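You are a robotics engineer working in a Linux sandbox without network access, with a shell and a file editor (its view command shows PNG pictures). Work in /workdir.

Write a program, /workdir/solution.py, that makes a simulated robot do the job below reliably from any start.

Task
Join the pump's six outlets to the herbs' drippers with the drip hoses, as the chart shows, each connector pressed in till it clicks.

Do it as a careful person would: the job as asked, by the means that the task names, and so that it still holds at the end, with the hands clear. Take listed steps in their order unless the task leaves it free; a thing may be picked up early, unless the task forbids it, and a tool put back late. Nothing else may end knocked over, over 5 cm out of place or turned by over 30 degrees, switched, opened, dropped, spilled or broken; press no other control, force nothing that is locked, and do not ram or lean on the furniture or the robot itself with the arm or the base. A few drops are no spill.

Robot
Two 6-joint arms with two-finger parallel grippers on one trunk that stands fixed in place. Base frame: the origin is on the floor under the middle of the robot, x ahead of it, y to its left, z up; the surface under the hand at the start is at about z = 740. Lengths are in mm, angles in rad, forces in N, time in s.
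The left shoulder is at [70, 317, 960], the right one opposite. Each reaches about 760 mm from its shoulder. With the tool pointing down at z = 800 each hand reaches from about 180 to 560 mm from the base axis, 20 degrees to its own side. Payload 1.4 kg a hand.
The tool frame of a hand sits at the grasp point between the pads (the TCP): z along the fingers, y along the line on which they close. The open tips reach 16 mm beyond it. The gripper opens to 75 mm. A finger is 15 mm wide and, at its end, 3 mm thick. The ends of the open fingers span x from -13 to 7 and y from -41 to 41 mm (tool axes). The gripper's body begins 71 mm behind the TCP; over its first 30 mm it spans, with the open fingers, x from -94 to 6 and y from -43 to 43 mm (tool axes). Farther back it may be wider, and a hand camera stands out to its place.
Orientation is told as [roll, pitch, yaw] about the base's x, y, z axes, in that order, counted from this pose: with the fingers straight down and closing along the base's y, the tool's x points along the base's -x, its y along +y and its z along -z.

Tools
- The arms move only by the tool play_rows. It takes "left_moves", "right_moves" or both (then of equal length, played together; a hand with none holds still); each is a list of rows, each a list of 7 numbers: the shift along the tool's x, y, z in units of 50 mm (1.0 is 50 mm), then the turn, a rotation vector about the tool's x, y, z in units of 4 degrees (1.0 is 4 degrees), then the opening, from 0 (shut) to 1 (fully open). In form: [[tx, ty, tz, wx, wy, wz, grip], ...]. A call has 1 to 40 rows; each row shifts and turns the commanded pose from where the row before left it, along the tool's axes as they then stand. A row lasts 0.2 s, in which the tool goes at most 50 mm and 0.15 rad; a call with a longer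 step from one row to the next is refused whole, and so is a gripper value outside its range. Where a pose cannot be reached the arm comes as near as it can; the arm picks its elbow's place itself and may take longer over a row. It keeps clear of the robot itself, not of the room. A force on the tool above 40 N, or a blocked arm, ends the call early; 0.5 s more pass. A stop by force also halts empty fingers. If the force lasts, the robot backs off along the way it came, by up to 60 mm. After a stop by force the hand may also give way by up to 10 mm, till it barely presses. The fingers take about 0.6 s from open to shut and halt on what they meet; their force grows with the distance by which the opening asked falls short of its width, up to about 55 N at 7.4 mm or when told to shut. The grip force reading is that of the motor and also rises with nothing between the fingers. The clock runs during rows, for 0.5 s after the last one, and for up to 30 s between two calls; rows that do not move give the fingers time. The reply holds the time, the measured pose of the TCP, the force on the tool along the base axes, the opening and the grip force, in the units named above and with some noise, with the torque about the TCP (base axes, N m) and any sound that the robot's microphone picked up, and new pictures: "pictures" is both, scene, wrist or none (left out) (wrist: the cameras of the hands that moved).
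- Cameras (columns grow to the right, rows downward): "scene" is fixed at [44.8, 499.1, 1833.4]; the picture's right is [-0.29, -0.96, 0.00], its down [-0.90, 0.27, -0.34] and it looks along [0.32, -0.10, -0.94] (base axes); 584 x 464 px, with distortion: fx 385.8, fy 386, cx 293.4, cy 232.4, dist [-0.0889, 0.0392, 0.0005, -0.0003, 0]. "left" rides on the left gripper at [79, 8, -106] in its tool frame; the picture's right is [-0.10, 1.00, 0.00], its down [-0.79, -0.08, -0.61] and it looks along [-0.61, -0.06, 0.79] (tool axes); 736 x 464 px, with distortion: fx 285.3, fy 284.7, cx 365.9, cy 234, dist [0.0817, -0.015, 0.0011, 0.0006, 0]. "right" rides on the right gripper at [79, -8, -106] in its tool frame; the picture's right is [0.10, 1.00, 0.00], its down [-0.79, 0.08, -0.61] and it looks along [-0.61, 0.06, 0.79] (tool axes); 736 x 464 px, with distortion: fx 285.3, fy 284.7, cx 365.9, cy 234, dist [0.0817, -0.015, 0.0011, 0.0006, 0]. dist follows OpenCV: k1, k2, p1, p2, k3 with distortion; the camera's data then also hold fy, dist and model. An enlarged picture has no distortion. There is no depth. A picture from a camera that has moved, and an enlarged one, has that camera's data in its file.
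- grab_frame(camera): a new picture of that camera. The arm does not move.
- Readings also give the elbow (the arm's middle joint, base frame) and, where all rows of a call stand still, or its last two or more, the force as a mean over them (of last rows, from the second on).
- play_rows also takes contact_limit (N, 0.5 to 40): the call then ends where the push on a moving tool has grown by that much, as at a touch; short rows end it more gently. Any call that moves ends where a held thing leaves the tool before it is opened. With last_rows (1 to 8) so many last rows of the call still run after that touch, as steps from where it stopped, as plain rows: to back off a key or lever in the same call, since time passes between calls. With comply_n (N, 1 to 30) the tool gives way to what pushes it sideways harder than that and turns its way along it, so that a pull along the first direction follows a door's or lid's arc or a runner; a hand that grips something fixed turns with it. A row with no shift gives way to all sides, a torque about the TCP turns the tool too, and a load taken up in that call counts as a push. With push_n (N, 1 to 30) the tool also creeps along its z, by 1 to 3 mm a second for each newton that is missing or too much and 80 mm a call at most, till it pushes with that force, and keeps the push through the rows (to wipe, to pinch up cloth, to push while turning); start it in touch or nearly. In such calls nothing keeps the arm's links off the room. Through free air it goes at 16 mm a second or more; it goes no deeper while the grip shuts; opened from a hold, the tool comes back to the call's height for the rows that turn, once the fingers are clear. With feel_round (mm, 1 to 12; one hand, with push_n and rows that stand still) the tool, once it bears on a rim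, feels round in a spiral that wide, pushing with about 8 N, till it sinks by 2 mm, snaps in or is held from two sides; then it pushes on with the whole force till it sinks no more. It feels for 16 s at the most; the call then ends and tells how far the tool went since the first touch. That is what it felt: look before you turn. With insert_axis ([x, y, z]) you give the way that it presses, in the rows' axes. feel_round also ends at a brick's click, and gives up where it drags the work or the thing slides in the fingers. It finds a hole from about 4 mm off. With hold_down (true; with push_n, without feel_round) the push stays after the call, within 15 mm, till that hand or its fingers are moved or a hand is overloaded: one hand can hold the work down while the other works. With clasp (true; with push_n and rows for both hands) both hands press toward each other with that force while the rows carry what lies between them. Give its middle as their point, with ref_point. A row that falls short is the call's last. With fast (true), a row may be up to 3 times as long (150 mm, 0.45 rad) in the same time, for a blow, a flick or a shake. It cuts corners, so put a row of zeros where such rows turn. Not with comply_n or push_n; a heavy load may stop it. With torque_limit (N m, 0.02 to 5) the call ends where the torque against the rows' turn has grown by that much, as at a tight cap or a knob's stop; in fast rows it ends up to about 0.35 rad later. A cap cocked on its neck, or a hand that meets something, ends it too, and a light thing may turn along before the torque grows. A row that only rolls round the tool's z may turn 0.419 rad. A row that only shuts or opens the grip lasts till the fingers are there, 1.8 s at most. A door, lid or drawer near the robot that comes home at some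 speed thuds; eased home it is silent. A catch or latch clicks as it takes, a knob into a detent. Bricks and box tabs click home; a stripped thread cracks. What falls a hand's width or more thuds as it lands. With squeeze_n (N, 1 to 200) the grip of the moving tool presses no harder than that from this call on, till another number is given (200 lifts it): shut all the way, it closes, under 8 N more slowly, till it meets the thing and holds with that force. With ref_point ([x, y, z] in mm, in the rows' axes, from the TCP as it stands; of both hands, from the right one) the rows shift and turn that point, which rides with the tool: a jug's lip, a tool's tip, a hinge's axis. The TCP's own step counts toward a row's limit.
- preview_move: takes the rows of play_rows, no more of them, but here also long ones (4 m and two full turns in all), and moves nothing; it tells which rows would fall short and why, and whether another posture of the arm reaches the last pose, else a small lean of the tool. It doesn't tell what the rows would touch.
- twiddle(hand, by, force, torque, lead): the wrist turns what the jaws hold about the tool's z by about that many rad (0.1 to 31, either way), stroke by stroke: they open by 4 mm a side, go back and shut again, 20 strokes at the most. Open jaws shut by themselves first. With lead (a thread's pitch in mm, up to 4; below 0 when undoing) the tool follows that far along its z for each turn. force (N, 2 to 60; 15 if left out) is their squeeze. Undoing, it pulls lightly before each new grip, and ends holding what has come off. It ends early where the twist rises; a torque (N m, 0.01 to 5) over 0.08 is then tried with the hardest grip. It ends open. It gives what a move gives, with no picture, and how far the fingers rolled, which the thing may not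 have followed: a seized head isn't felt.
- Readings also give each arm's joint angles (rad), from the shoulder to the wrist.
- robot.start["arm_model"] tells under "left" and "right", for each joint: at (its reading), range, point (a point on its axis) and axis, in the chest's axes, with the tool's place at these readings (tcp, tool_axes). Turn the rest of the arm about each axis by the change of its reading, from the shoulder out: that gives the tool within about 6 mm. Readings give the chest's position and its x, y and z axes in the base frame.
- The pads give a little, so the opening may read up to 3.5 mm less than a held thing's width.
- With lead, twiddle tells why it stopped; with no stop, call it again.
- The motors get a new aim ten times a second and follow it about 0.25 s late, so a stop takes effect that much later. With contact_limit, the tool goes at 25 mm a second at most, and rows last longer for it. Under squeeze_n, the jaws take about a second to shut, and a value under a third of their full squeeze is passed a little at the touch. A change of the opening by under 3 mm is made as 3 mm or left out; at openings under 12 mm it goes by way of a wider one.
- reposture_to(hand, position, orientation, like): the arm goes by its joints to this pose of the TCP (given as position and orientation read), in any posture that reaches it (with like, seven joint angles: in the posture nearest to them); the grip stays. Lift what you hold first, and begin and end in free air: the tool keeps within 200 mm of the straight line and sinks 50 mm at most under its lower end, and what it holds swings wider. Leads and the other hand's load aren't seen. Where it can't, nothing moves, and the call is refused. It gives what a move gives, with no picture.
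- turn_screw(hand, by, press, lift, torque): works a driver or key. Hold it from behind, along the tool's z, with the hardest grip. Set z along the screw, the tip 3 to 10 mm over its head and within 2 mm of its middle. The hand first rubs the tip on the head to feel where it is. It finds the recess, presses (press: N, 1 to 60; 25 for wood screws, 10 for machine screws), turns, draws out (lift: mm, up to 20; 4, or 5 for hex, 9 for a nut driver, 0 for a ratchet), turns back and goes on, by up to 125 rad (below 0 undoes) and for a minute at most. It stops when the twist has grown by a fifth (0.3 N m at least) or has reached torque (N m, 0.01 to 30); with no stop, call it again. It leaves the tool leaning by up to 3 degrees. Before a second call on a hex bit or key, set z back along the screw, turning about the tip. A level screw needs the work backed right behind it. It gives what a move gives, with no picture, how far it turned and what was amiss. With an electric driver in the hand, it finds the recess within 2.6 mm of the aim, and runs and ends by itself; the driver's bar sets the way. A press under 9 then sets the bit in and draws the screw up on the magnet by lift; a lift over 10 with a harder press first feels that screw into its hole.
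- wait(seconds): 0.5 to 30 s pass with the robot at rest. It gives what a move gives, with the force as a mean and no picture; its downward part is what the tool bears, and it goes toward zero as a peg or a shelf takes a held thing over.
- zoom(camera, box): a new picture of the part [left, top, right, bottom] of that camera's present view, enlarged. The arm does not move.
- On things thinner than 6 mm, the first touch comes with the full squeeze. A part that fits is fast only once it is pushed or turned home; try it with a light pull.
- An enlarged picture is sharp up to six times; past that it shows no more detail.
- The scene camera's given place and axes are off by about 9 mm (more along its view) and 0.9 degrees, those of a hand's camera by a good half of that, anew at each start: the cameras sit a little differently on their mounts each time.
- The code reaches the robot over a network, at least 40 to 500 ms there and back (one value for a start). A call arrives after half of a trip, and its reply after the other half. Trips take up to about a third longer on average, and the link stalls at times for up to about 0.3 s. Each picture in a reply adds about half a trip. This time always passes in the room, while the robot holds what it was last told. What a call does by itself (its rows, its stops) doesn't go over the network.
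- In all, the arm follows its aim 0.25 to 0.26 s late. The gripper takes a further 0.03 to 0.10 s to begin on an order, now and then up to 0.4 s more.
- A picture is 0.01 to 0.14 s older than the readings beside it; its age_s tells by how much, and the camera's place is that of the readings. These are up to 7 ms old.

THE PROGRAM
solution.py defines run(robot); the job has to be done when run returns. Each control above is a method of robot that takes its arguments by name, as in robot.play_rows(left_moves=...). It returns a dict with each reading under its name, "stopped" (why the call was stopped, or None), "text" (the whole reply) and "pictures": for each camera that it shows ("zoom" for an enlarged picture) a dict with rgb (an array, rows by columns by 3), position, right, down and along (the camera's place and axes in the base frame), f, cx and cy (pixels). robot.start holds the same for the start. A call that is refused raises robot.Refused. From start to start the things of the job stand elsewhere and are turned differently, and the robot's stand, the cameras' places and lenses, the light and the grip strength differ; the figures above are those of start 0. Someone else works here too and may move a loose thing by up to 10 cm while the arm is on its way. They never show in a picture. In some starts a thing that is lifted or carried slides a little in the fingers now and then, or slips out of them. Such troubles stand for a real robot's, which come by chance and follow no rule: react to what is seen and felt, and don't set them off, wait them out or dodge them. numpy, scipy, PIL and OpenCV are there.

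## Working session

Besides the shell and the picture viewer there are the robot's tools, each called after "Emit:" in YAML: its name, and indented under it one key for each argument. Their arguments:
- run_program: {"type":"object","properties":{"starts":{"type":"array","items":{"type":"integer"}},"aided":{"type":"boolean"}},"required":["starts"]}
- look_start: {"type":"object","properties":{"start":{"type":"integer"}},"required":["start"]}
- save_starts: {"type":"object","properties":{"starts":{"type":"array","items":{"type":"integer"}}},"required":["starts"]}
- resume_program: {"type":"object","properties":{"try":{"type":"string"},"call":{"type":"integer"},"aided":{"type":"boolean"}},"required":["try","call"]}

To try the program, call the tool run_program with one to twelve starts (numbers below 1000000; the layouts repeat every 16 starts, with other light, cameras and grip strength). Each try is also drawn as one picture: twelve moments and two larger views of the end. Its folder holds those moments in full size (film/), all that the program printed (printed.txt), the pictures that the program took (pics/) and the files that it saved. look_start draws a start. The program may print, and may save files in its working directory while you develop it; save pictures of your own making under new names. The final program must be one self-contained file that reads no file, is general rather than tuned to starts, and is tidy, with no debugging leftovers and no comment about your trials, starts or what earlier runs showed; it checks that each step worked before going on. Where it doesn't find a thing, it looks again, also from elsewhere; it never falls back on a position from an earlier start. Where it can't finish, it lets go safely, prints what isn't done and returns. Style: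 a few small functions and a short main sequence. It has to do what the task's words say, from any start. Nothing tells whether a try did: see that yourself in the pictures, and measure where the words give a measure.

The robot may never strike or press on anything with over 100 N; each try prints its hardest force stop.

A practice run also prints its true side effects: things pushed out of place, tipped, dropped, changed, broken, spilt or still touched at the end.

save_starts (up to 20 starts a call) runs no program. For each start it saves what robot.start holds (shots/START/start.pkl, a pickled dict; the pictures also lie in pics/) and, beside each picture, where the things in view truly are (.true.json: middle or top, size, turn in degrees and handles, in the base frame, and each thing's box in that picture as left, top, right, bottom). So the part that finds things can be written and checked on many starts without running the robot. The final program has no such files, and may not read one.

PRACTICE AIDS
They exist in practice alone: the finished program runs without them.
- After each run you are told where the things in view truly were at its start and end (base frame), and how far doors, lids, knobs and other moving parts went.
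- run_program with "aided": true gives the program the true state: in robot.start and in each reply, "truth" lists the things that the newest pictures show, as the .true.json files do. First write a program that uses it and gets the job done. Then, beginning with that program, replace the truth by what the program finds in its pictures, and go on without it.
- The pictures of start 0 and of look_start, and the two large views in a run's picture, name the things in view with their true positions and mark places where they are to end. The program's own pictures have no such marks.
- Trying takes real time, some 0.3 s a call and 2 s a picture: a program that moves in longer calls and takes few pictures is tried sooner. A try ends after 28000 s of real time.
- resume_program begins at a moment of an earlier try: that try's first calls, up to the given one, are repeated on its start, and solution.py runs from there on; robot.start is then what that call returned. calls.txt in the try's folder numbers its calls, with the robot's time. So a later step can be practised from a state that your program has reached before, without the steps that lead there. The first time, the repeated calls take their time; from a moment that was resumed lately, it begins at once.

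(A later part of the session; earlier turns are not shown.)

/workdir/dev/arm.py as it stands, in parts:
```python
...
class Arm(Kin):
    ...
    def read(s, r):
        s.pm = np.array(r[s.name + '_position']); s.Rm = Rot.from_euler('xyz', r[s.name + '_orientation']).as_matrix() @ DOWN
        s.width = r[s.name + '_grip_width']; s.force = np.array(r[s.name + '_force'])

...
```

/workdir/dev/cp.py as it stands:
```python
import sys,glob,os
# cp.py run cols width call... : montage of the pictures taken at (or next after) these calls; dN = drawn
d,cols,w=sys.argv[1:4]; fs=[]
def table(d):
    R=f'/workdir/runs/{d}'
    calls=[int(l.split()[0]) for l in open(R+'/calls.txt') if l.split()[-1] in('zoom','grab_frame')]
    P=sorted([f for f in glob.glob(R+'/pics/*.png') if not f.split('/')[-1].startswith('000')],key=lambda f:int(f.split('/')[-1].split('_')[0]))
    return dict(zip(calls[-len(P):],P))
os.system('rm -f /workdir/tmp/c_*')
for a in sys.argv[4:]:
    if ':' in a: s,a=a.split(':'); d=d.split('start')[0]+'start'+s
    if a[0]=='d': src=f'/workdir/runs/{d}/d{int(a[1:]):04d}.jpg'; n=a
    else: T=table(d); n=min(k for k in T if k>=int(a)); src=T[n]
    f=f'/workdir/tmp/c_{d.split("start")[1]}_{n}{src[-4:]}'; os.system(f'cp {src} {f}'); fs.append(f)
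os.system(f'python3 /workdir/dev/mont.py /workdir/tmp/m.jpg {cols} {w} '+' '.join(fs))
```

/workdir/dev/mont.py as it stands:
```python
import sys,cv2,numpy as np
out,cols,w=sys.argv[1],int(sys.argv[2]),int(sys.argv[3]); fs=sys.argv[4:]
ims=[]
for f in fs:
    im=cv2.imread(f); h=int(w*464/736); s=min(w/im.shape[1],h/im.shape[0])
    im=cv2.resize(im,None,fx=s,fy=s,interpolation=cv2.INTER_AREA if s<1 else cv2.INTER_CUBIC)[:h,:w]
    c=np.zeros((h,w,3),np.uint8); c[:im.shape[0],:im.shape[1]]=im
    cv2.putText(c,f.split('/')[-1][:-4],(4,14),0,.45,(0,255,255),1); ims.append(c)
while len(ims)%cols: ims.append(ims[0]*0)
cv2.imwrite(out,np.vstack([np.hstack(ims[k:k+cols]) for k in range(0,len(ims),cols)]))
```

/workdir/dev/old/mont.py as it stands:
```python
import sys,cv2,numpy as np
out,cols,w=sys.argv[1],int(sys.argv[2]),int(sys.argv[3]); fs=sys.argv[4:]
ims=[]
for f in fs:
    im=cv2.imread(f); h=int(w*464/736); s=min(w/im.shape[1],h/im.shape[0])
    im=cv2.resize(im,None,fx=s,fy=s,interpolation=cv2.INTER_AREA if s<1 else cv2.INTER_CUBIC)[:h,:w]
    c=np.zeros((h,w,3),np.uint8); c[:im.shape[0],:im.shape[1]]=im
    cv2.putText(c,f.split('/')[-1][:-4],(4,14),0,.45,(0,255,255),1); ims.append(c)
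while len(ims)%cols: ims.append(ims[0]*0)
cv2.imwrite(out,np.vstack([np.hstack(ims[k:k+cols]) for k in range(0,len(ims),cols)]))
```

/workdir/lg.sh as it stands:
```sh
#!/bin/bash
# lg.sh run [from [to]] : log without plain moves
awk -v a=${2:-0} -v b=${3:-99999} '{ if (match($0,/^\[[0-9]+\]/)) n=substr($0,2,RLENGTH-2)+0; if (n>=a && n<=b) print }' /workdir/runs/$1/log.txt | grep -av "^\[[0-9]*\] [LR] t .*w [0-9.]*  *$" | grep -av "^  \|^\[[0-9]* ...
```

View /workdir/tmp/m.jpg

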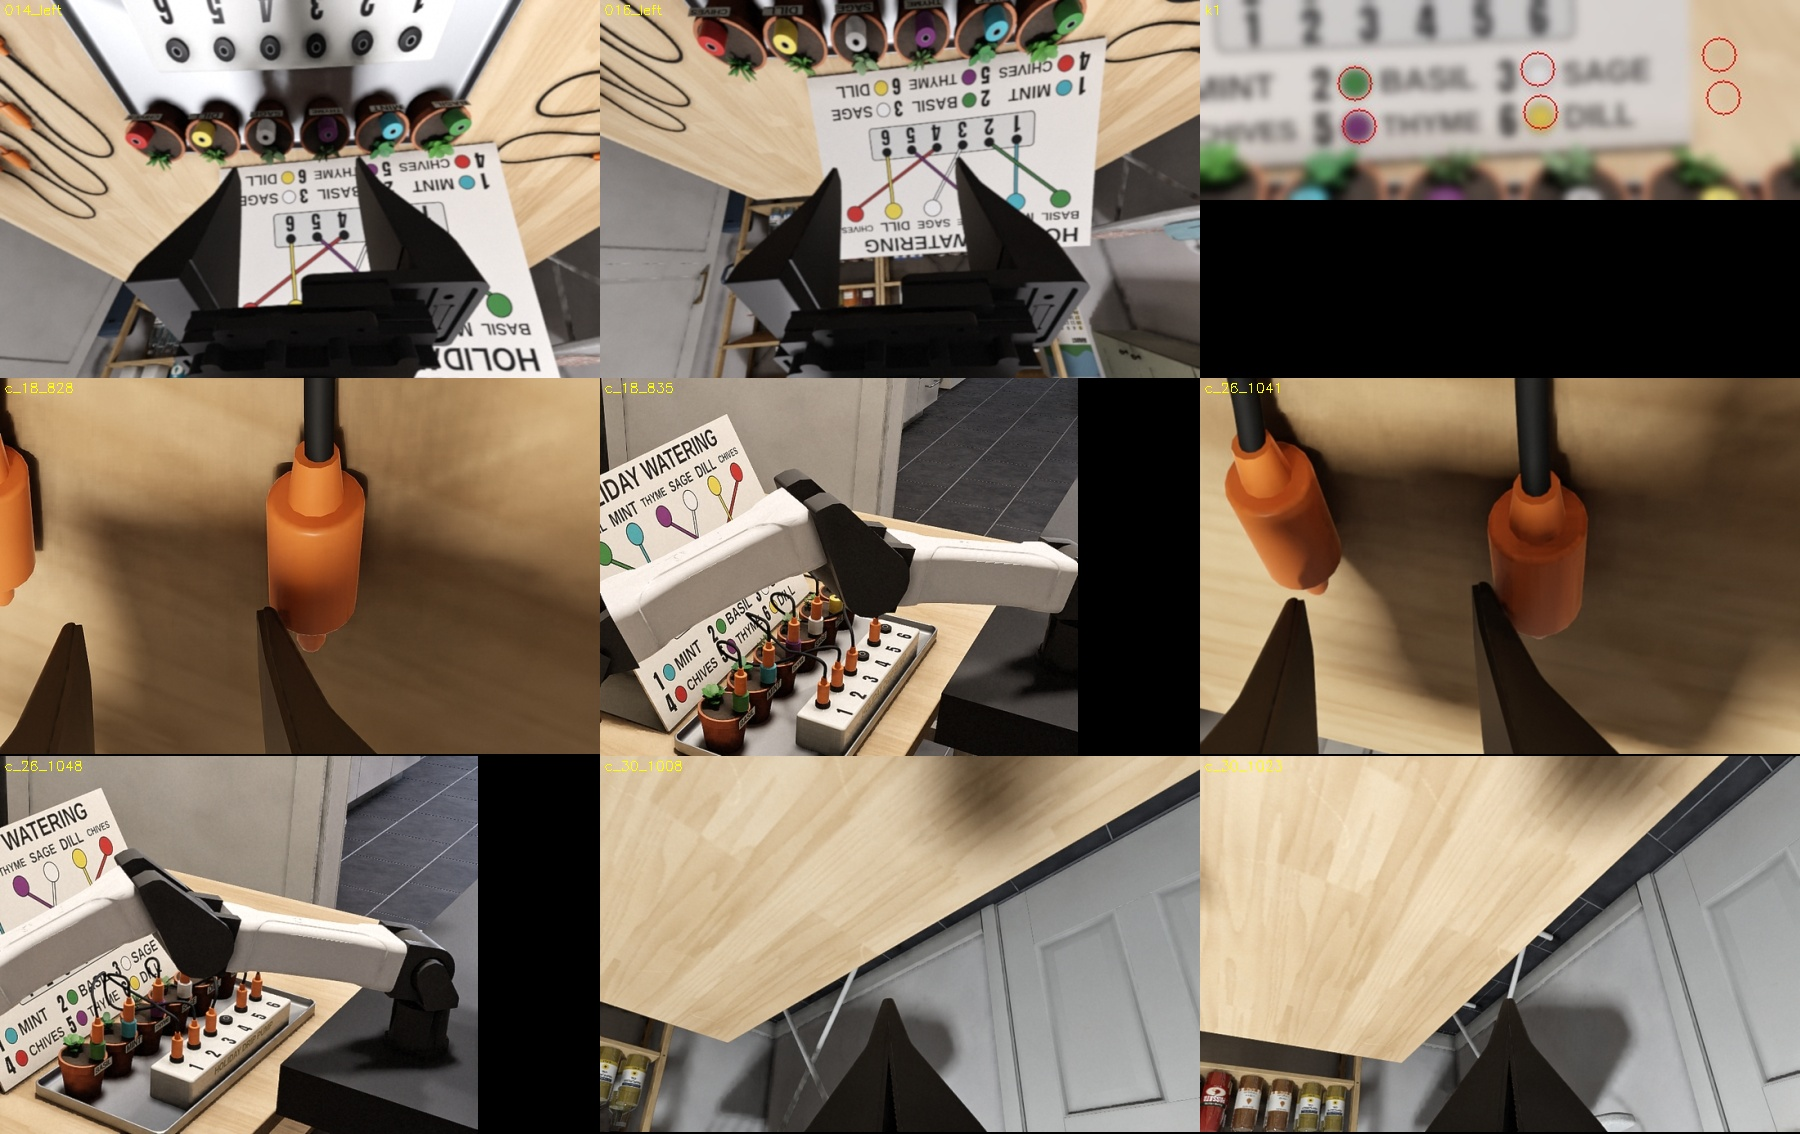

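```bash
cd /workdir && cat > dev/t30.py <<'E'
import re,sys,numpy as np,glob
np.set_printoptions(precision=1,suppress=True,linewidth=200)
def nums(s): return [float(x) for x in re.findall(r'-?\d+\.\d*(?:e-?\d+)?',s)]
for f in sorted(glob.glob(f'/workdir/runs/{sys.argv[1]}_start*/log.txt')):
    L=open(f,errors='ignore').read().split('\n')
    for h in 'LR':
        A=np.array([[int(m[1])]+nums(l)[4:10] for l in L if (m:=re.match(r'\[(\d+)\] '+h+' t',l))])
        if A[-1,0]>1000: print(f.split('/')[-2],h,*[np.median(A[(A[:,0]>k)&(A[:,0]<=k+300),1:],0) for k in range(0,int(A[-1,0])-100,300)])
E
python3 dev/t30.py 039 | sed 's/  */ /g'; sed -n '/^\[1001\]/,/^\[1009\]/p' runs/039_start30/log.txt | grep -av truth | sed 's/array//g; s/  */ /g' | cut -c1-210; grep -a "lying" runs/039_start30/log.txt | tail -12 | sed 's/array//g; s/  */ /g'; grep -a "pump" runs/039_start30/log.txt
```

```text
039_start18 L [1.4 0.5 0. 0.1 0. 0. ] [ 2.6 1.5 -1. 0.2 -0.1 -0.3] [ 3.4 2.5 -2.7 0.4 -0.3 -0.4] [ 5.1 2.8 -3.7 0.3 -0.5 -0.1]
039_start18 R [-0.5 -0.3 0. -0.1 0.1 0. ] [0.4 0.3 0.6 0. 0.2 0. ] [ 0.3 -0.6 1.6 0. 0.2 0. ] [ 1.5 -1.3 4. 0. 0.3 0. ]
039_start25 L [ 0.5 -0.8 0.5 -0.2 0.1 -0.1] [ 2.2 -1.5 0.5 -0.2 0.3 -0.2] [ 5.5 -0.6 -2.2 -0.1 0.2 -0.5] [ 6.1 -0.1 -2.8 0. 0.1 -0.9]
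039_start25 R [ 0.2 0.2 0. 0. -0.1 0. ] [ 0.2 1. -0.5 0.1 -0.3 -0.2] [ 0.2 1.1 -0.5 0.2 -0.2 -0.2] [-0.2 1.2 -0.2 0.3 -0.3 -0.3]
039_start26 L [ 0.5 -0.4 -0.3 0. 0.3 0. ] [ 2.7 1.3 -1.3 -0.2 -0.2 0.1] [ 5.3 2.2 -1.9 -0.3 -0.1 -0.2] [ 5.5 2.9 -3.1 -0.2 -0.2 -0.4] [-11.3 -9.6 0.9 -1.2 1.6 0. ]
039_start26 R [ 0.3 0.2 0.6 -0.1 0. -0.1] [-0.3 -0.2 -0.2 -0.1 0.1 -0.2] [-0.5 -0.7 -0.2 0. 0.1 -0.3] [-1.1 -1.3 0.3 0.1 0.2 -0.3] [-1.2 -1.2 1.9 0.1 0.1 -0.3]
039_start29 L [ 0.6 0.9 -0.2 0. -0.1 0. ] [ 1.9 1.8 -1.9 0.2 -0.1 -0.2] [ 3.3 1.3 -3.9 0.2 -0.1 -0.4] [ 3.5 1.9 -5.8 0.6 -0.3 -0.5]
039_start29 R [0. 0.4 0.2 0.1 0. 0.1] [-0.8 -0.4 0.5 0.2 0.2 0.2] [-0.7 -1.1 1.7 0.3 -0.1 0.1] [-0.1 -1.3 0.9 0.4 0.1 0.1]
039_start30 L [ 0.1 -0.8 -0.9 0. -0.1 -0.1] [ 2. -4.1 -2.4 -0.4 -0.1 -0.2] [ 4.8 -6.1 -3.3 -0.4 -0.2 -0.3] [ 8.1 -8.5 -5.8 -0.3 -0.4 -0.5]
039_start30 R [ 0.5 0.3 0.1 -0.1 0. 0.1] [-0.4 0. -0.7 0. -0.1 0. ] [-1.2 -1.1 -1.2 -0.2 -0.2 -0.2] [-2.8 -1.4 -0.4 -0.1 -0.3 -0.2]
039_start31 L [ 0.8 0.9 -0.3 0.1 -0.1 -0.1] [ 3. 2.3 -1.8 -0.2 0.1 -0.3] [ 2.6 4. -1.2 -0.5 0.2 -0.3] [ 1.7 5.8 -1.1 -0.8 0.2 -0.3]
039_start31 R [-0.5 -0.1 -0.1 -0.2 0.3 0. ] [-2.7 -2. 0.4 -0.3 0.7 -0.3] [-2.8 -0.3 -0.2 -0.2 0.6 0.1] [-4.8 -0.1 1.2 0. 0.9 0. ]
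[1001] L t 1459.8 9 cmd [ 250.8 490.9 1060. ] err [ 6.4 -5.4 -7.1] [-0.4 -0.1 -0.3] F [ 0.3 -0.9 -1.2] w 21.8 
[1002] R t 1462.3 9 cmd [ 250.7 -76.2 1020. ] err [-1. -2.3 -1.2] [-0.1 -0.4 -0.5] F [-1.4 -1.9 -1.2] w 0.0 
[1004] R t 1464.2 4 cmd [ 390.7 -76.2 1020. ] err [-1.1 -1.5 -2.4] [-0.1 -0.6 -0.1] F [-3.4 -3.1 -2.3] w 0.0 
[1006] R t 1467.2 10 cmd [ 325.8 -346.9 1060. ] err [-3.8 -1.6 -0.5] [-0.2 0. -0.2] F [0.8 0.4 1.3] w 0.0 
[1007] L t 1469.3 7 cmd [ 360.1 692.5 1020. ] err [10.4 -9.9 -9.3] [-0.4 -0.7 -0.8] F [-2.9 -4.8 -3.4] w 0.0 
[1008] TROUBLE no loose hose is to be seen advance>fetch
[404] lying (([ 489.48, -133.08, 746.63]), ([-0.92, -0.39, -0.02])) 0.0
[404] lying (([ 511.06, -167.17, 746.95]), ([-0.97, -0.25, -0.04])) 0.0
[617] lying (([422.08, 759.84, 734.38]), ([ 0.1 , 1. , -0.02])) 0.0
[617] lying (([499.85, 741.13, 730.31]), ([ 0.06, 1. , -0.03])) 0.0
[617] lying (([461.07, 743.85, 732.24]), ([ 0.06, 1. , -0.03])) 0.0
[617] lying (([382.82, 764.38, 735.99]), ([ 0.09, 1. , -0.02])) 0.0
[635] lying (([ 334.44, -136.7 , 744.42]), ([ 0.14, -0.99, -0.01])) 0.0
[635] lying (([ 368.54, -138.77, 746.87]), ([ 0.04, -1. , -0.02])) 0.0030355798
[802] lying (([460.79, 745.35, 731.88]), ([ 0.05, 1. , -0.02])) 0.0
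[802] lying (([500.11, 743.03, 729.29]), ([ 0.05, 1. , -0.02])) 0.0
[820] lying (([ 313.47, -128.97, 743.53]), ([ 0.08, -1. , -0.02])) 0.0
[820] lying (([ 356.31, -124.2 , 747.92]), ([ 0.01, -1. , -0.03])) 0.0024472892
[10] pump [301.07 337.44 785.12] [ 1.13  1.07 -0.86] [ 0  1  2  3  4  5  6  7  8  9 10 11]
[12] pump [306.88 341.82 793.05] [ 1.05  0.95 -1.08] [ 0  1  2  3  4  5  6  7  8  9 10 11]
```

```bash
cd /workdir; n=$(grep -an "socket" runs/039_start29/log.txt | tail -2 | head -1 | cut -d: -f1); tail -n +$n runs/039_start29/log.txt | grep -av truth | sed 's/array//g; s/  */ /g; s/ t [0-9.]* / /' | cut -c1-150 | head -150
```

```text
[1022] socket [293.81 318.96 793.01] [0.17 0.58 0.01] 0.9388868647127675
[1023] L 3 cmd [291.6 319.7 832.2] err [ 7.3 2.4 -4.5] [ 0.1 -1. -0.7] F [-0.1 -0.2 3.2] w 12.7 
[1024] held (([ 2.17, -0.15, 27.79]), ([ 0.31, -0.01, 0.95])) 0.5652690069692318
[1024] socket [293.98 319.54 793.02] [ 0.16 -0.23 0. ] 0.9035548653048042
[1025] L 1 cmd [287.8 320.4 832.7] err [ 7.8 2.7 -5.2] [ 0.1 -1.1 -0.6] F [ 2.5 -0.2 1.5] w 12.7 
[1026] L 1 cmd [285.1 320.8 833.2] err [ 8.4 2.6 -4.5] [ 0.2 -1.3 -0.7] F [ 3.5 -0.6 1.7] w 12.7 
[1027] L 1 cmd [283.1 321. 833.7] err [ 9.5 2.3 -4.9] [ 0.2 -1.5 -0.7] F [1.5 0.4 0.7] w 12.7 
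[1028] L 1 cmd [281.4 321.3 834.3] err [ 8.6 3. -5.3] [ 0.2 -1.4 -0.7] F [ 1.9 -0.1 0.5] w 12.7 
[1029] L 1 cmd [280.6 321.2 834.9] err [ 8.9 2.6 -6. ] [ 0.1 -1.3 -0.7] F [2.3 1.3 0.6] w 12.7 
[1030] L 1 cmd [280. 321.3 835.4] err [ 8.3 2.6 -5.8] [ 0.3 -1.2 -0.6] F [ 0.9 -0.5 0. ] w 12.7 
[1030] poke from [ 0.46 -0.1 -1.27] [ 0.9 -0.5 0. ]
[1031] L 1 cmd [280.1 321.3 832.9] err [ 8.4 2.6 -5.2] [ 0.2 -1.3 -0.7] F [ 0.5 -0.2 1. ] w 12.7 
[1032] L 1 cmd [280.2 321.3 830.4] err [ 8.4 3.4 -4.5] [ 0.3 -1.4 -0.6] F [0.6 0.1 2.6] w 12.7 
[1033] L 1 cmd [280.1 321.3 827.9] err [ 9.5 3.1 -3.3] [ 0.3 -1.4 -0.7] F [-1.1 -0.4 12.3] w 12.7 
[1033] poke to 8 7.5 [-1.1 -0.4 12.3] 
[1034] held (([ 2.22, 0.03, 27.85]), ([0.31, 0. , 0.95])) 0.5432096887357756
[1034] poke missed [ 0.94 0.7 -4.93] [ 2.09 0.58 -6.31] [ 0.97 -5.34 0. ] 0.91819656433444
[1035] L 5 cmd [279.8 321.3 840.9] err [ 3.7 2.5 -6.7] [ 0.1 -0.2 -0.7] F [ 0.4 -0.5 -1.3] w 12.7 
[1036] L 1 cmd [284.3 318.6 839.1] err [ 3.3 2.9 -6.4] [ 0.1 -0.2 -0.8] F [-3. -0.7 -0.9] w 12.7 
[1037] L 1 cmd [286. 317.6 837.1] err [ 3.3 2.2 -6.1] [ 0. -0.3 -0.8] F [-1.1 -0.1 1.7] w 12.7 
[1038] L 1 cmd [286.5 317.8 835.1] err [ 4.1 2.2 -5.8] [ 0.3 -0.1 -0.5] F [-2.1 -0.2 1.2] w 12.7 
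[1039] L 1 cmd [286.2 317.7 834.4] err [ 4.2 2.6 -5.5] [ 0.3 -0.1 -0.4] F [-0.7 0.1 0.5] w 12.7 
[1039] poke from [0.2 0.44 1.69] [-0.7 0.1 0.5]
[1040] L 1 cmd [286.3 317.7 831.9] err [ 6. 2.8 -5. ] [ 0.3 -0.5 -0.4] F [-0.7 0.4 3.3] w 12.7 
[1041] L 1 cmd [285.1 317.8 829.3] err [ 7.5 2.5 -4.8] [ 0.3 -1.2 -0.5] F [-1.5 -0.1 4.8] w 12.7 
[1042] L 2 cmd [282.8 317.9 826.8] err [ 9.1 1.9 -3.8] [ 0.3 -1.4 -0.5] F [-1. 0.5 5.4] w 12.7 
[1043] L 1 cmd [282. 317.9 824.3] err [ 9.3 1.7 -3.8] [ 0.2 -1.6 -0.5] F [-0.8 -0.1 8.7] w 12.7 
[1044] L 2 cmd [279.2 318. 821.7] err [11.9 2.1 -2.3] [ 0.1 -2.2 -0.4] F [ 1.2 -1. 12.5] w 12.7 
[1044] poke to 8 12.5 [ 1.2 -1. 12.5] 
[1046] L 2 cmd [276.4 318.1 819.2] err [14.6 1.7 -1.7] [ 0.1 -2.5 -0.6] F [-1.3 0.8 18.2] w 12.7 
[1047] L 2 cmd [272. 318.2 816.5] err [18. 2.1 -0.6] [-0. -3.5 -0.6] F [-0.6 -0.4 22.3] w 12.7 
[1047] poke to 18 17.5 [-0.6 -0.4 22.3] 
[1048] L 6 cmd [286.6 317.8 822.4] err [ 5.2 1.5 -5.2] [ 0.2 -0.5 -0.4] F [-3.4 1.4 10.8] w 12.7 
[1049] L 1 cmd [286.5 317.8 825.1] err [ 5.4 1.8 -6.9] [ 0.1 -0.6 -0.4] F [ 1.9 -0.3 -4.3] w 12.7 
[1049] poke rest 9.3 [ 1.9 -0.3 -4.3]
[1050] L 2 cmd [286.5 317.8 825.1] err [ 7.6 2.8 -7.1] [ 0.4 -1.1 -0.3] F [-0.6 1.9 1.7] w 20.6 
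[1051] L 7 cmd [294.3 317.4 814.8] err [ 0.8 3.9 -3.4] [0.7 0.5 0. ] F [-4.8 1.9 20.3] w 20.9 
[1052] L 6 cmd [294.3 317.4 814.8] err [ 0.7 3.9 -3.4] [0.6 0.5 0. ] F [-2.9 2.2 19.8] w 20.9 
[1053] L 6 cmd [294. 315.5 816.5] err [ 1.2 5.3 -4.7] [ 1.3 0.5 -0.1] F [-2.3 4.1 14.2] w 20.7 
[1054] L 6 cmd [293.6 313.8 818.1] err [ 1.9 6.9 -5.8] [ 1.6 0.4 -0.1] F [-0.4 3.7 5. ] w 20.6 
[1054] clasp rear (([ 1.03, -3.16, 22.18]), ([ 0.28, -0.01, 0.96]))
[1055] L 2 cmd [293.6 313.8 818.1] err [-0.2 5.3 -6.1] [ 0.8 1. -0.3] F [-2.2 0.3 4.4] w 12.7 
[1056] L 1 cmd [293.6 313.8 815.6] err [-0.4 5.2 -4.3] [ 0.9 1.1 -0.3] F [-5.5 0.7 20.3] w 12.7 
[1057] L 6 cmd [278.2 315.1 812.6] err [13.6 4.4 -1.7] [ 0.3 -2.5 -0.1] F [-1.6 0. 21.4] w 12.7 
[1057] poke to 20 5.0 [-1.6 0. 21.4] 
[1058] L 6 cmd [293.6 313.8 818. ] err [-0.2 5.1 -6.1] [ 0.9 1. -0.1] F [-2.7 1.2 4.9] w 12.7 
[1059] L 1 cmd [293.5 313.8 820. ] err [ 0. 5. -7.8] [ 0.9 1. -0.1] F [-2.8 1.4 -2.1] w 12.7 
[1059] poke rest -1.9 [-2.8 1.4 -2.1]
[1060] L 2 cmd [293.5 313.8 820. ] err [ 2.3 6.6 -6.5] [ 1.2 0.4 -0.1] F [-0.6 2. -0.3] w 20.4 
[1061] L 4 cmd [292.1 315.3 814.3] err [ 3. 5.8 -3.1] [ 1.1 0.3 -0.2] F [-3.3 1.9 22.6] w 20.6 
[1062] L 6 cmd [292.1 315.3 814.3] err [ 2.9 5.7 -3.2] [ 1.1 0.3 -0.2] F [-2.6 1.3 24.3] w 20.6 
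[1063] L 6 cmd [290.7 312.4 815.9] err [ 4.6 7.9 -4.2] [ 1.6 0. -0.2] F [-1.3 3.8 15.6] w 20.4 
[1064] L 6 cmd [289.1 309.9 817.2] err [ 6. 9.8 -4.9] [ 2.3 -0.5 -0.4] F [0.3 4.6 8.2] w 20.3 
[1064] clasp rear (([ 1.37, -5.72, 22.43]), ([ 0.28, -0.03, 0.96]))
[1065] L 2 cmd [289.1 309.9 817.2] err [ 3.5 7.8 -5. ] [ 1.8 -0.3 -0.1] F [-1.9 1.7 7.7] w 12.7 
[1066] L 1 cmd [289.2 309.9 814.7] err [ 3.4 7.9 -3.2] [ 1.8 -0.3 -0.1] F [-4.6 2.2 20.3] w 12.7 
[1067] L 6 cmd [274.4 311.8 811.6] err [16.5 6.5 -1.2] [ 1.2 -3.2 -0.2] F [-2.5 1.9 21.6] w 12.7 
[1068] L 1 cmd [273.6 311.9 810.1] err [16.2 6.1 -1.3] [ 1.3 -2.8 -0.3] F [-3.3 2.5 26.5] w 12.7 
[1068] poke to 23 6.5 [-3.3 2.5 26.5] 
[1069] L 6 cmd [289.1 309.9 816.5] err [ 3.5 8.1 -4.8] [ 1.9 -0.2 -0.2] F [-1.7 3.2 13.5] w 12.7 
[1070] L 1 cmd [289. 309.9 819.4] err [ 3.8 7.8 -6.8] [ 1.9 -0.3 -0.2] F [ 0.7 1.1 -2.8] w 12.7 
[1070] poke rest -2.3 [ 0.7 1.1 -2.8]
[1071] L 2 cmd [289. 309.9 819.4] err [ 5.7 10.1 -6.2] [ 2.7 -0.5 -0.1] F [-0.5 2.6 1.1] w 20.4 
[1072] L 4 cmd [289.8 313.1 814.1] err [ 4.5 7.5 -2.7] [ 2.1 -0.2 -0. ] F [-2.4 2.1 23.1] w 20.6 
[1073] L 6 cmd [289.8 313.1 814.1] err [ 4.5 7.6 -2.7] [ 1.9 -0.2 0.1] F [-2.2 1.5 22.4] w 20.6 
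[1074] L 6 cmd [287.6 309.3 815.5] err [ 6.3 10.5 -3.7] [ 2.8 -0.7 -0.2] F [-1.4 4.3 16.3] w 20.4 
[1075] L 6 cmd [285.5 306. 816.7] err [ 8.6 13.2 -4.5] [ 3.5 -1.2 -0.4] F [0.4 5.7 8.8] w 20.3 
[1075] clasp rear (([ 0.68, -8.26, 22.32]), ([ 0.28, -0.05, 0.96]))
[1076] L 2 cmd [285.5 306. 816.7] err [ 6.3 11.7 -4.7] [ 3.2 -1.1 -0.1] F [-1.9 3.5 9.7] w 12.7 
[1077] L 1 cmd [285.6 306. 814.2] err [ 5.9 12. -2.6] [ 3.1 -1. -0.1] F [-3.8 2.5 19.6] w 12.7 
[1078] L 5 cmd [271.8 308.5 811.2] err [18.2 9.5 -1.3] [ 2.2 -3.5 -0.3] F [-1.2 2.2 22.3] w 12.7 
[1079] L 1 cmd [270.1 308.8 809.6] err [19.2 9.4 -0.6] [ 2.2 -3.5 -0.3] F [-2.5 2.2 23.7] w 12.7 
[1080] L 1 cmd [269.2 309. 808.1] err [18.2 8.9 -0.2] [ 2.1 -3.4 -0.4] F [-1.6 3.1 26.2] w 12.7 
[1081] L 1 cmd [267.6 309.3 806.5] err [19.1 8.6 0.7] [ 2. -3.3 -0.3] F [-3.3 2. 36.2] w 12.7 
[1081] poke to 26 9.5 [-3.3 2. 36.2] 
[1082] L 7 cmd [285.6 306. 814.7] err [ 6.3 11.7 -3.3] [ 3.2 -0.7 -0.2] F [-2.7 5.8 17. ] w 12.7 
[1083] L 2 cmd [285.5 306. 818.4] err [ 6.9 11.8 -6.1] [ 3.2 -0.8 -0.1] F [0.6 5.2 1.2] w 12.7 
[1083] poke rest -1.7 [0.6 5.2 1.2]
[1084] L 2 cmd [285.5 306. 818.4] err [ 8.3 12.6 -5. ] [ 3.4 -1. -0.1] F [-1.3 4.7 1.6] w 20.3 
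[1085] L 4 cmd [288. 311.6 813.8] err [ 6.1 8.4 -2.6] [ 2. -0.5 0.2] F [-2.2 2. 24.1] w 20.6 
[1086] L 6 cmd [288. 311.6 813.8] err [ 5.9 8.5 -2.6] [ 2. -0.5 0.2] F [-2.5 2. 23.3] w 20.6 
[1087] L 6 cmd [285.1 307.4 815.1] err [ 8.7 11.8 -3.4] [ 3. -1.2 -0.2] F [-0.1 4.4 16.6] w 20.3 
[1088] L 6 cmd [282.2 303.6 816.1] err [11.2 14.8 -3.8] [ 3.9 -1.8 -0.2] F [-0.4 7. 9. ] w 20.2 
[1088] clasp rear (([ 0.95, -9.88, 22.47]), ([ 0.28, -0.07, 0.96]))
[1089] L 2 cmd [282.2 303.6 816.1] err [ 9.5 13.5 -4. ] [ 3.8 -1.4 -0.3] F [1. 6.9 6.9] w 12.7 
[1090] L 1 cmd [282.3 303.6 813.6] err [ 9.1 13.5 -2.1] [ 3.7 -1.3 -0.2] F [-0.8 7.9 19.4] w 12.7 
[1091] L 5 cmd [269.2 306.3 810.6] err [20.4 11.2 -0. ] [ 2.9 -3.9 -0.2] F [ 0.2 4.1 21.2] w 12.7 
[1092] L 1 cmd [268.1 306.6 809.1] err [19.6 10.7 -0.4] [ 2.7 -3.9 -0. ] F [ 0.5 4.7 23. ] w 12.7 
[1093] L 1 cmd [267. 306.8 807.5] err [19.5 10.7 0.1] [ 2.6 -3.8 -0. ] F [-2.4 1.9 28.1] w 12.7 
[1094] L 2 cmd [263.6 307.5 805.9] err [22.6 9.8 1.4] [ 2.5 -4.2 0. ] F [-2.7 5. 32.9] w 12.7 
[1094] poke to 29 9.5 [-2.7 5. 32.9] 
[1095] L 7 cmd [282.3 303.6 813.4] err [ 9.1 13.6 -2.4] [ 3.8 -1.2 0.3] F [-4. 4.1 21.8] w 12.7 
[1096] L 2 cmd [282.2 303.6 817.9] err [ 9.7 13.6 -5.3] [ 3.6 -1.4 0.3] F [ 2.9 3.6 -2.7] w 12.7 
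[1096] poke rest -1.8 [ 2.9 3.6 -2.7]
[1097] L 2 cmd [282.2 303.6 817.9] err [11.2 14.7 -4.9] [ 4.2 -1.7 0.1] F [1.4 5.7 2.6] w 20.3 
[1098] L 5 cmd [286.5 310.3 813.6] err [ 7.2 9.3 -2.2] [ 2.6 -1. 0.1] F [-4.5 1.6 20.8] w 20.4 
[1099] L 6 cmd [286.5 310.3 813.6] err [ 7.1 9.3 -2.2] [ 2.6 -0.9 0.1] F [-2.3 1.5 21.4] w 20.4 
[1100] L 6 cmd [282.9 305.7 814.8] err [10.3 13. -3. ] [ 3.5 -1.7 -0.1] F [ 0.2 5.3 15. ] w 20.3 
[1101] L 6 cmd [279.6 301.5 815.7] err [13.2 15.5 -3.4] [ 4.4 -2.3 -0.1] F [1.8 7.2 4.5] w 20.2 
[1101] clasp rear (([ 1.55, -10.84, 22.22]), ([ 0.28, -0.08, 0.96]))
[1102] L 2 cmd [279.6 301.5 815.7] err [12.2 15. -3.2] [ 4.2 -2. -0.1] F [0.6 6.2 3.9] w 12.7 
[1102] NOCLICK 3
[1103] L 2 cmd [279.6 301.5 815.7] err [13.8 15.9 -2.9] [ 4.5 -2.3 -0.1] F [1. 6.6 2.5] w 21.1 
[1104] L 4 cmd [279.6 301.5 865.7] err [ 5.3 6.4 -6.6] [ 1.6 -0.6 -0.7] F [ 0.6 2.2 -3.6] w 21.8 
[1105] L 5 cmd [ 279.6 301.5 1010. ] err [ 2.2 2.6 -6.3] [ 0.8 -0.2 -0.7] F [-0.1 0.5 -1.9] w 21.7 
[1106] JOINED 3 11
[1107] R 2 cmd [ 326.1 -346.8 1060. ] err [-0.7 -4.1 0.3] [0.6 0.2 0. ] F [-0.5 -0.3 0.2] w 21.6 
[1108] L 15 cmd [ 251.1 491. 1060. ] err [ 3.6 -1. -4.9] [ 0.1 -0.1 -0.7] F [-1. -1. -2.] w 21.7 
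```

```bash
cd /workdir && for a in "29 985 1034" "26 1300 1426" "30 490 609"; do set -- $a; echo == $1; W=170 ./lg.sh 039_start$1 $2 $3 | grep -v "truth\| fit " | sed 's/array//g' | cut -c1-110; done; python3 dev/cp.py 039_start29 3 600 d1022 d1024 d1034 1045 1106 26:1426
```

```text
== 29
[985] poke rest 9.5 [ 0.1 -0.2 -1.3]
[990] clasp rear (([ 5.12, -0.4 , 22.12]), ([ 0.32, -0. , 0.95]))
[996] L t 1708.4 2 cmd [354.7 183.6 835.8] err [17.2 -4.6 1.4] [-1.3 -3.8 -0.8] F [-0.7 -0.9 16. ] w 12.6 ['he
[996] poke to 20 12.5 [-0.7 -0.9 16. ] snap
[998] poke rest 3.0 [1.9 1. 0.5]
[1015] clasp rear (([ 5.24, -0.5 , 22.28]), ([ 0.33, -0.01, 0.94]))
[1022] held (([ 5.72, 0.38, 20.53]), ([ 0.31, -0. , 0.95])) 0.533075226201888
[1022] socket [293.81 318.96 793.01] [0.17 0.58 0.01] 0.9388868647127675
[1024] held (([ 2.17, -0.15, 27.79]), ([ 0.31, -0.01, 0.95])) 0.5652690069692318
[1024] socket [293.98 319.54 793.02] [ 0.16 -0.23 0. ] 0.9035548653048042
[1030] poke from [ 0.46 -0.1 -1.27] [ 0.9 -0.5 0. ]
[1033] poke to 8 7.5 [-1.1 -0.4 12.3] 
[1034] held (([ 2.22, 0.03, 27.85]), ([0.31, 0. , 0.95])) 0.5432096887357756
[1034] poke missed [ 0.94 0.7 -4.93] [ 2.09 0.58 -6.31] [ 0.97 -5.34 0. ] 0.91819656433444
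== 26
[1302] poke to 8 15.0 [-0.2 0.8 9.3] 
[1307] L t 2066.8 2 cmd [378.8 144.6 830.2] err [ -2.5 -18.8 9.2] [-3.2 -1.6 -0.2] F [-0.6 0.3 19.4] w 12.9 ['
[1307] poke to 18 25.0 [-0.6 0.3 19.4] snap
[1309] poke rest 14.0 [ 1.3 -1.1 1.6]
[1326] clasp rear (([-0.32, -1.64, 23.8 ]), ([ 0.27, -0.01, 0.96]))
[1333] held (([-0.8 , -0.93, 28.71]), ([ 0.27, -0. , 0.96])) 0.5322381055508054
[1333] socket [314.1 270.06 793.3 ] [ 1.15 -1.01 0.09] 0.9616358528050434
[1335] held (([-2.36, -0.38, 30.77]), ([0.27, 0. , 0.96])) 0.5424269825644573
[1335] socket [315.25 269.05 793.39] [-0.35 0.36 -0.03] 0.954405096205046
[1339] poke from [-0.39 -0.12 1.58] [-0.3 0.2 0.2]
[1345] poke to 8 15.0 [-3. 0.6 18.7] 
[1346] held (([-2.33, -0.39, 29.85]), ([ 0.27, -0. , 0.96])) 0.5373106756385769
[1346] poke missed [ 2.37 -0.76 -6.95] [ 1.28 -0.37 -7.11] [ 1.38 -3.13 0. ] 0.8802359517899365
[1354] poke from [ 0.36 -0.19 1.39] [-0.1 0.7 2.2]
[1358] poke to 8 10.0 [ 0.7 -0.3 10.4] 
[1362] poke to 18 17.5 [-0.2 0. 22.2] 
[1364] poke rest 9.5 [ 0.6 0.5 -1.1]
[1369] clasp rear (([ 4.36, 3.93, 24.17]), ([ 0.31, -0.01, 0.95]))
[1373] poke to 20 7.5 [ 0.8 3.8 21.7] 
[1375] poke rest 0.1 [0.7 2.3 0.9]
[1380] clasp rear (([ 3.63, 6.08, 24.16]), ([0.31, 0.01, 0.95]))
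[1385] poke to 23 9.0 [-0.3 4.1 24.9] 
[1387] poke rest -0.3 [ 0.7 1.5 -0.4]
[1392] clasp rear (([ 3.09, 7.62, 23.83]), ([0.31, 0.02, 0.95]))
[1399] poke to 26 12.0 [-0.1 3.1 32.3] 
[1401] poke rest -2.2 [ 2. 1.6 -5. ]
[1406] clasp rear (([ 2.03, 8.7 , 24.22]), ([0.3 , 0.03, 0.95]))
[1414] poke to 29 13.5 [-0.4 2.1 33.8] 
[1416] poke rest -1.3 [ 1.2 -0.1 0.6]
[1421] clasp rear (([ 1.74, 10.35, 24.05]), ([0.3 , 0.05, 0.95]))
[1422] NOCLICK 3
[1426] JOINED 3 11
== 30
[493] L t 725.0 2 cmd [370.4 375.4 834.4] err [14.9 -2. 3.1] [ 0.6 -2.9 -0.2] F [-1.6 -0.5 12.6] w 13.0 ['hear
[494] poke to 20 12.5 [-1.1 1.9 20.2] snap
[496] poke rest 2.3 [0.9 0.3 0.2]
[513] clasp rear (([ 2.41, 0.08, 22.87]), ([ 0.31, -0.01, 0.95]))
[520] held (([ 0.94, -0.49, 28.1 ]), ([ 0.32, -0. , 0.95])) 0.5993742105792753
[520] socket [316.44 282.73 790.14] [-0.49 1.77 0.07] 0.9532196430188291
[522] held (([-0.42, -0.19, 31. ]), ([0.32, 0. , 0.95])) 0.5580173381015948
[522] socket [315.96 284.5 790.2 ] [ 0.91 -0.45 -0.04] 0.9059901585228346
[526] poke from [ 0.04 -0.26 1.73] [ 1.2 -1.8 -0.1]
[530] poke to 8 10.0 [-1.6 0.7 12.9] 
[531] held (([-0.12, -0.33, 30.42]), ([0.32, 0. , 0.95])) 0.5602880595056096
[531] poke missed [-0.77 0.35 -6.37] [-0.91 -0.11 -5.92] [4.22 3.84 0. ] 0.9520291181065602
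[537] poke from [ 0.17 -0.52 1.22] [-0.3 -0.2 0.4]
[542] poke to 8 12.5 [-0.4 -0.2 9.5] 
[545] poke to 18 17.5 [ 0. -0.1 19.2] 
[547] poke rest 9.7 [ 2.3 0.3 -3.6]
[552] clasp rear (([-0.08, 2.6 , 24.17]), ([0.29, 0.01, 0.96]))
[556] poke to 20 7.5 [-0.7 -0.5 25.5] 
[558] poke rest -1.7 [-0.2 -0.9 -0.1]
[563] clasp rear (([ 2.95, 4.32, 23.63]), ([0.3 , 0.02, 0.95]))
[567] poke to 23 7.5 [-0.4 -1.1 24.2] 
[569] poke rest -0.9 [ 1.1 -0.7 -4.3]
[574] clasp rear (([ 3.19, 2.4 , 23.54]), ([0.31, 0.01, 0.95]))
[581] poke to 26 12.0 [-2.5 -0.2 30.4] 
[584] poke rest -1.0 [ 2.5 0.2 -5.7]
[589] clasp rear (([ 3.34, 1.88, 23.51]), ([0.3 , 0.01, 0.95]))
[597] poke to 29 13.5 [ 0.4 -1.5 34.8] 
[599] poke rest -0.2 [ 0.5 0.7 -0.3]
[604] clasp rear (([ 3.34, 1.9 , 23.72]), ([0.31, 0.01, 0.95]))
[605] NOCLICK 4
[609] JOINED 4 8
```

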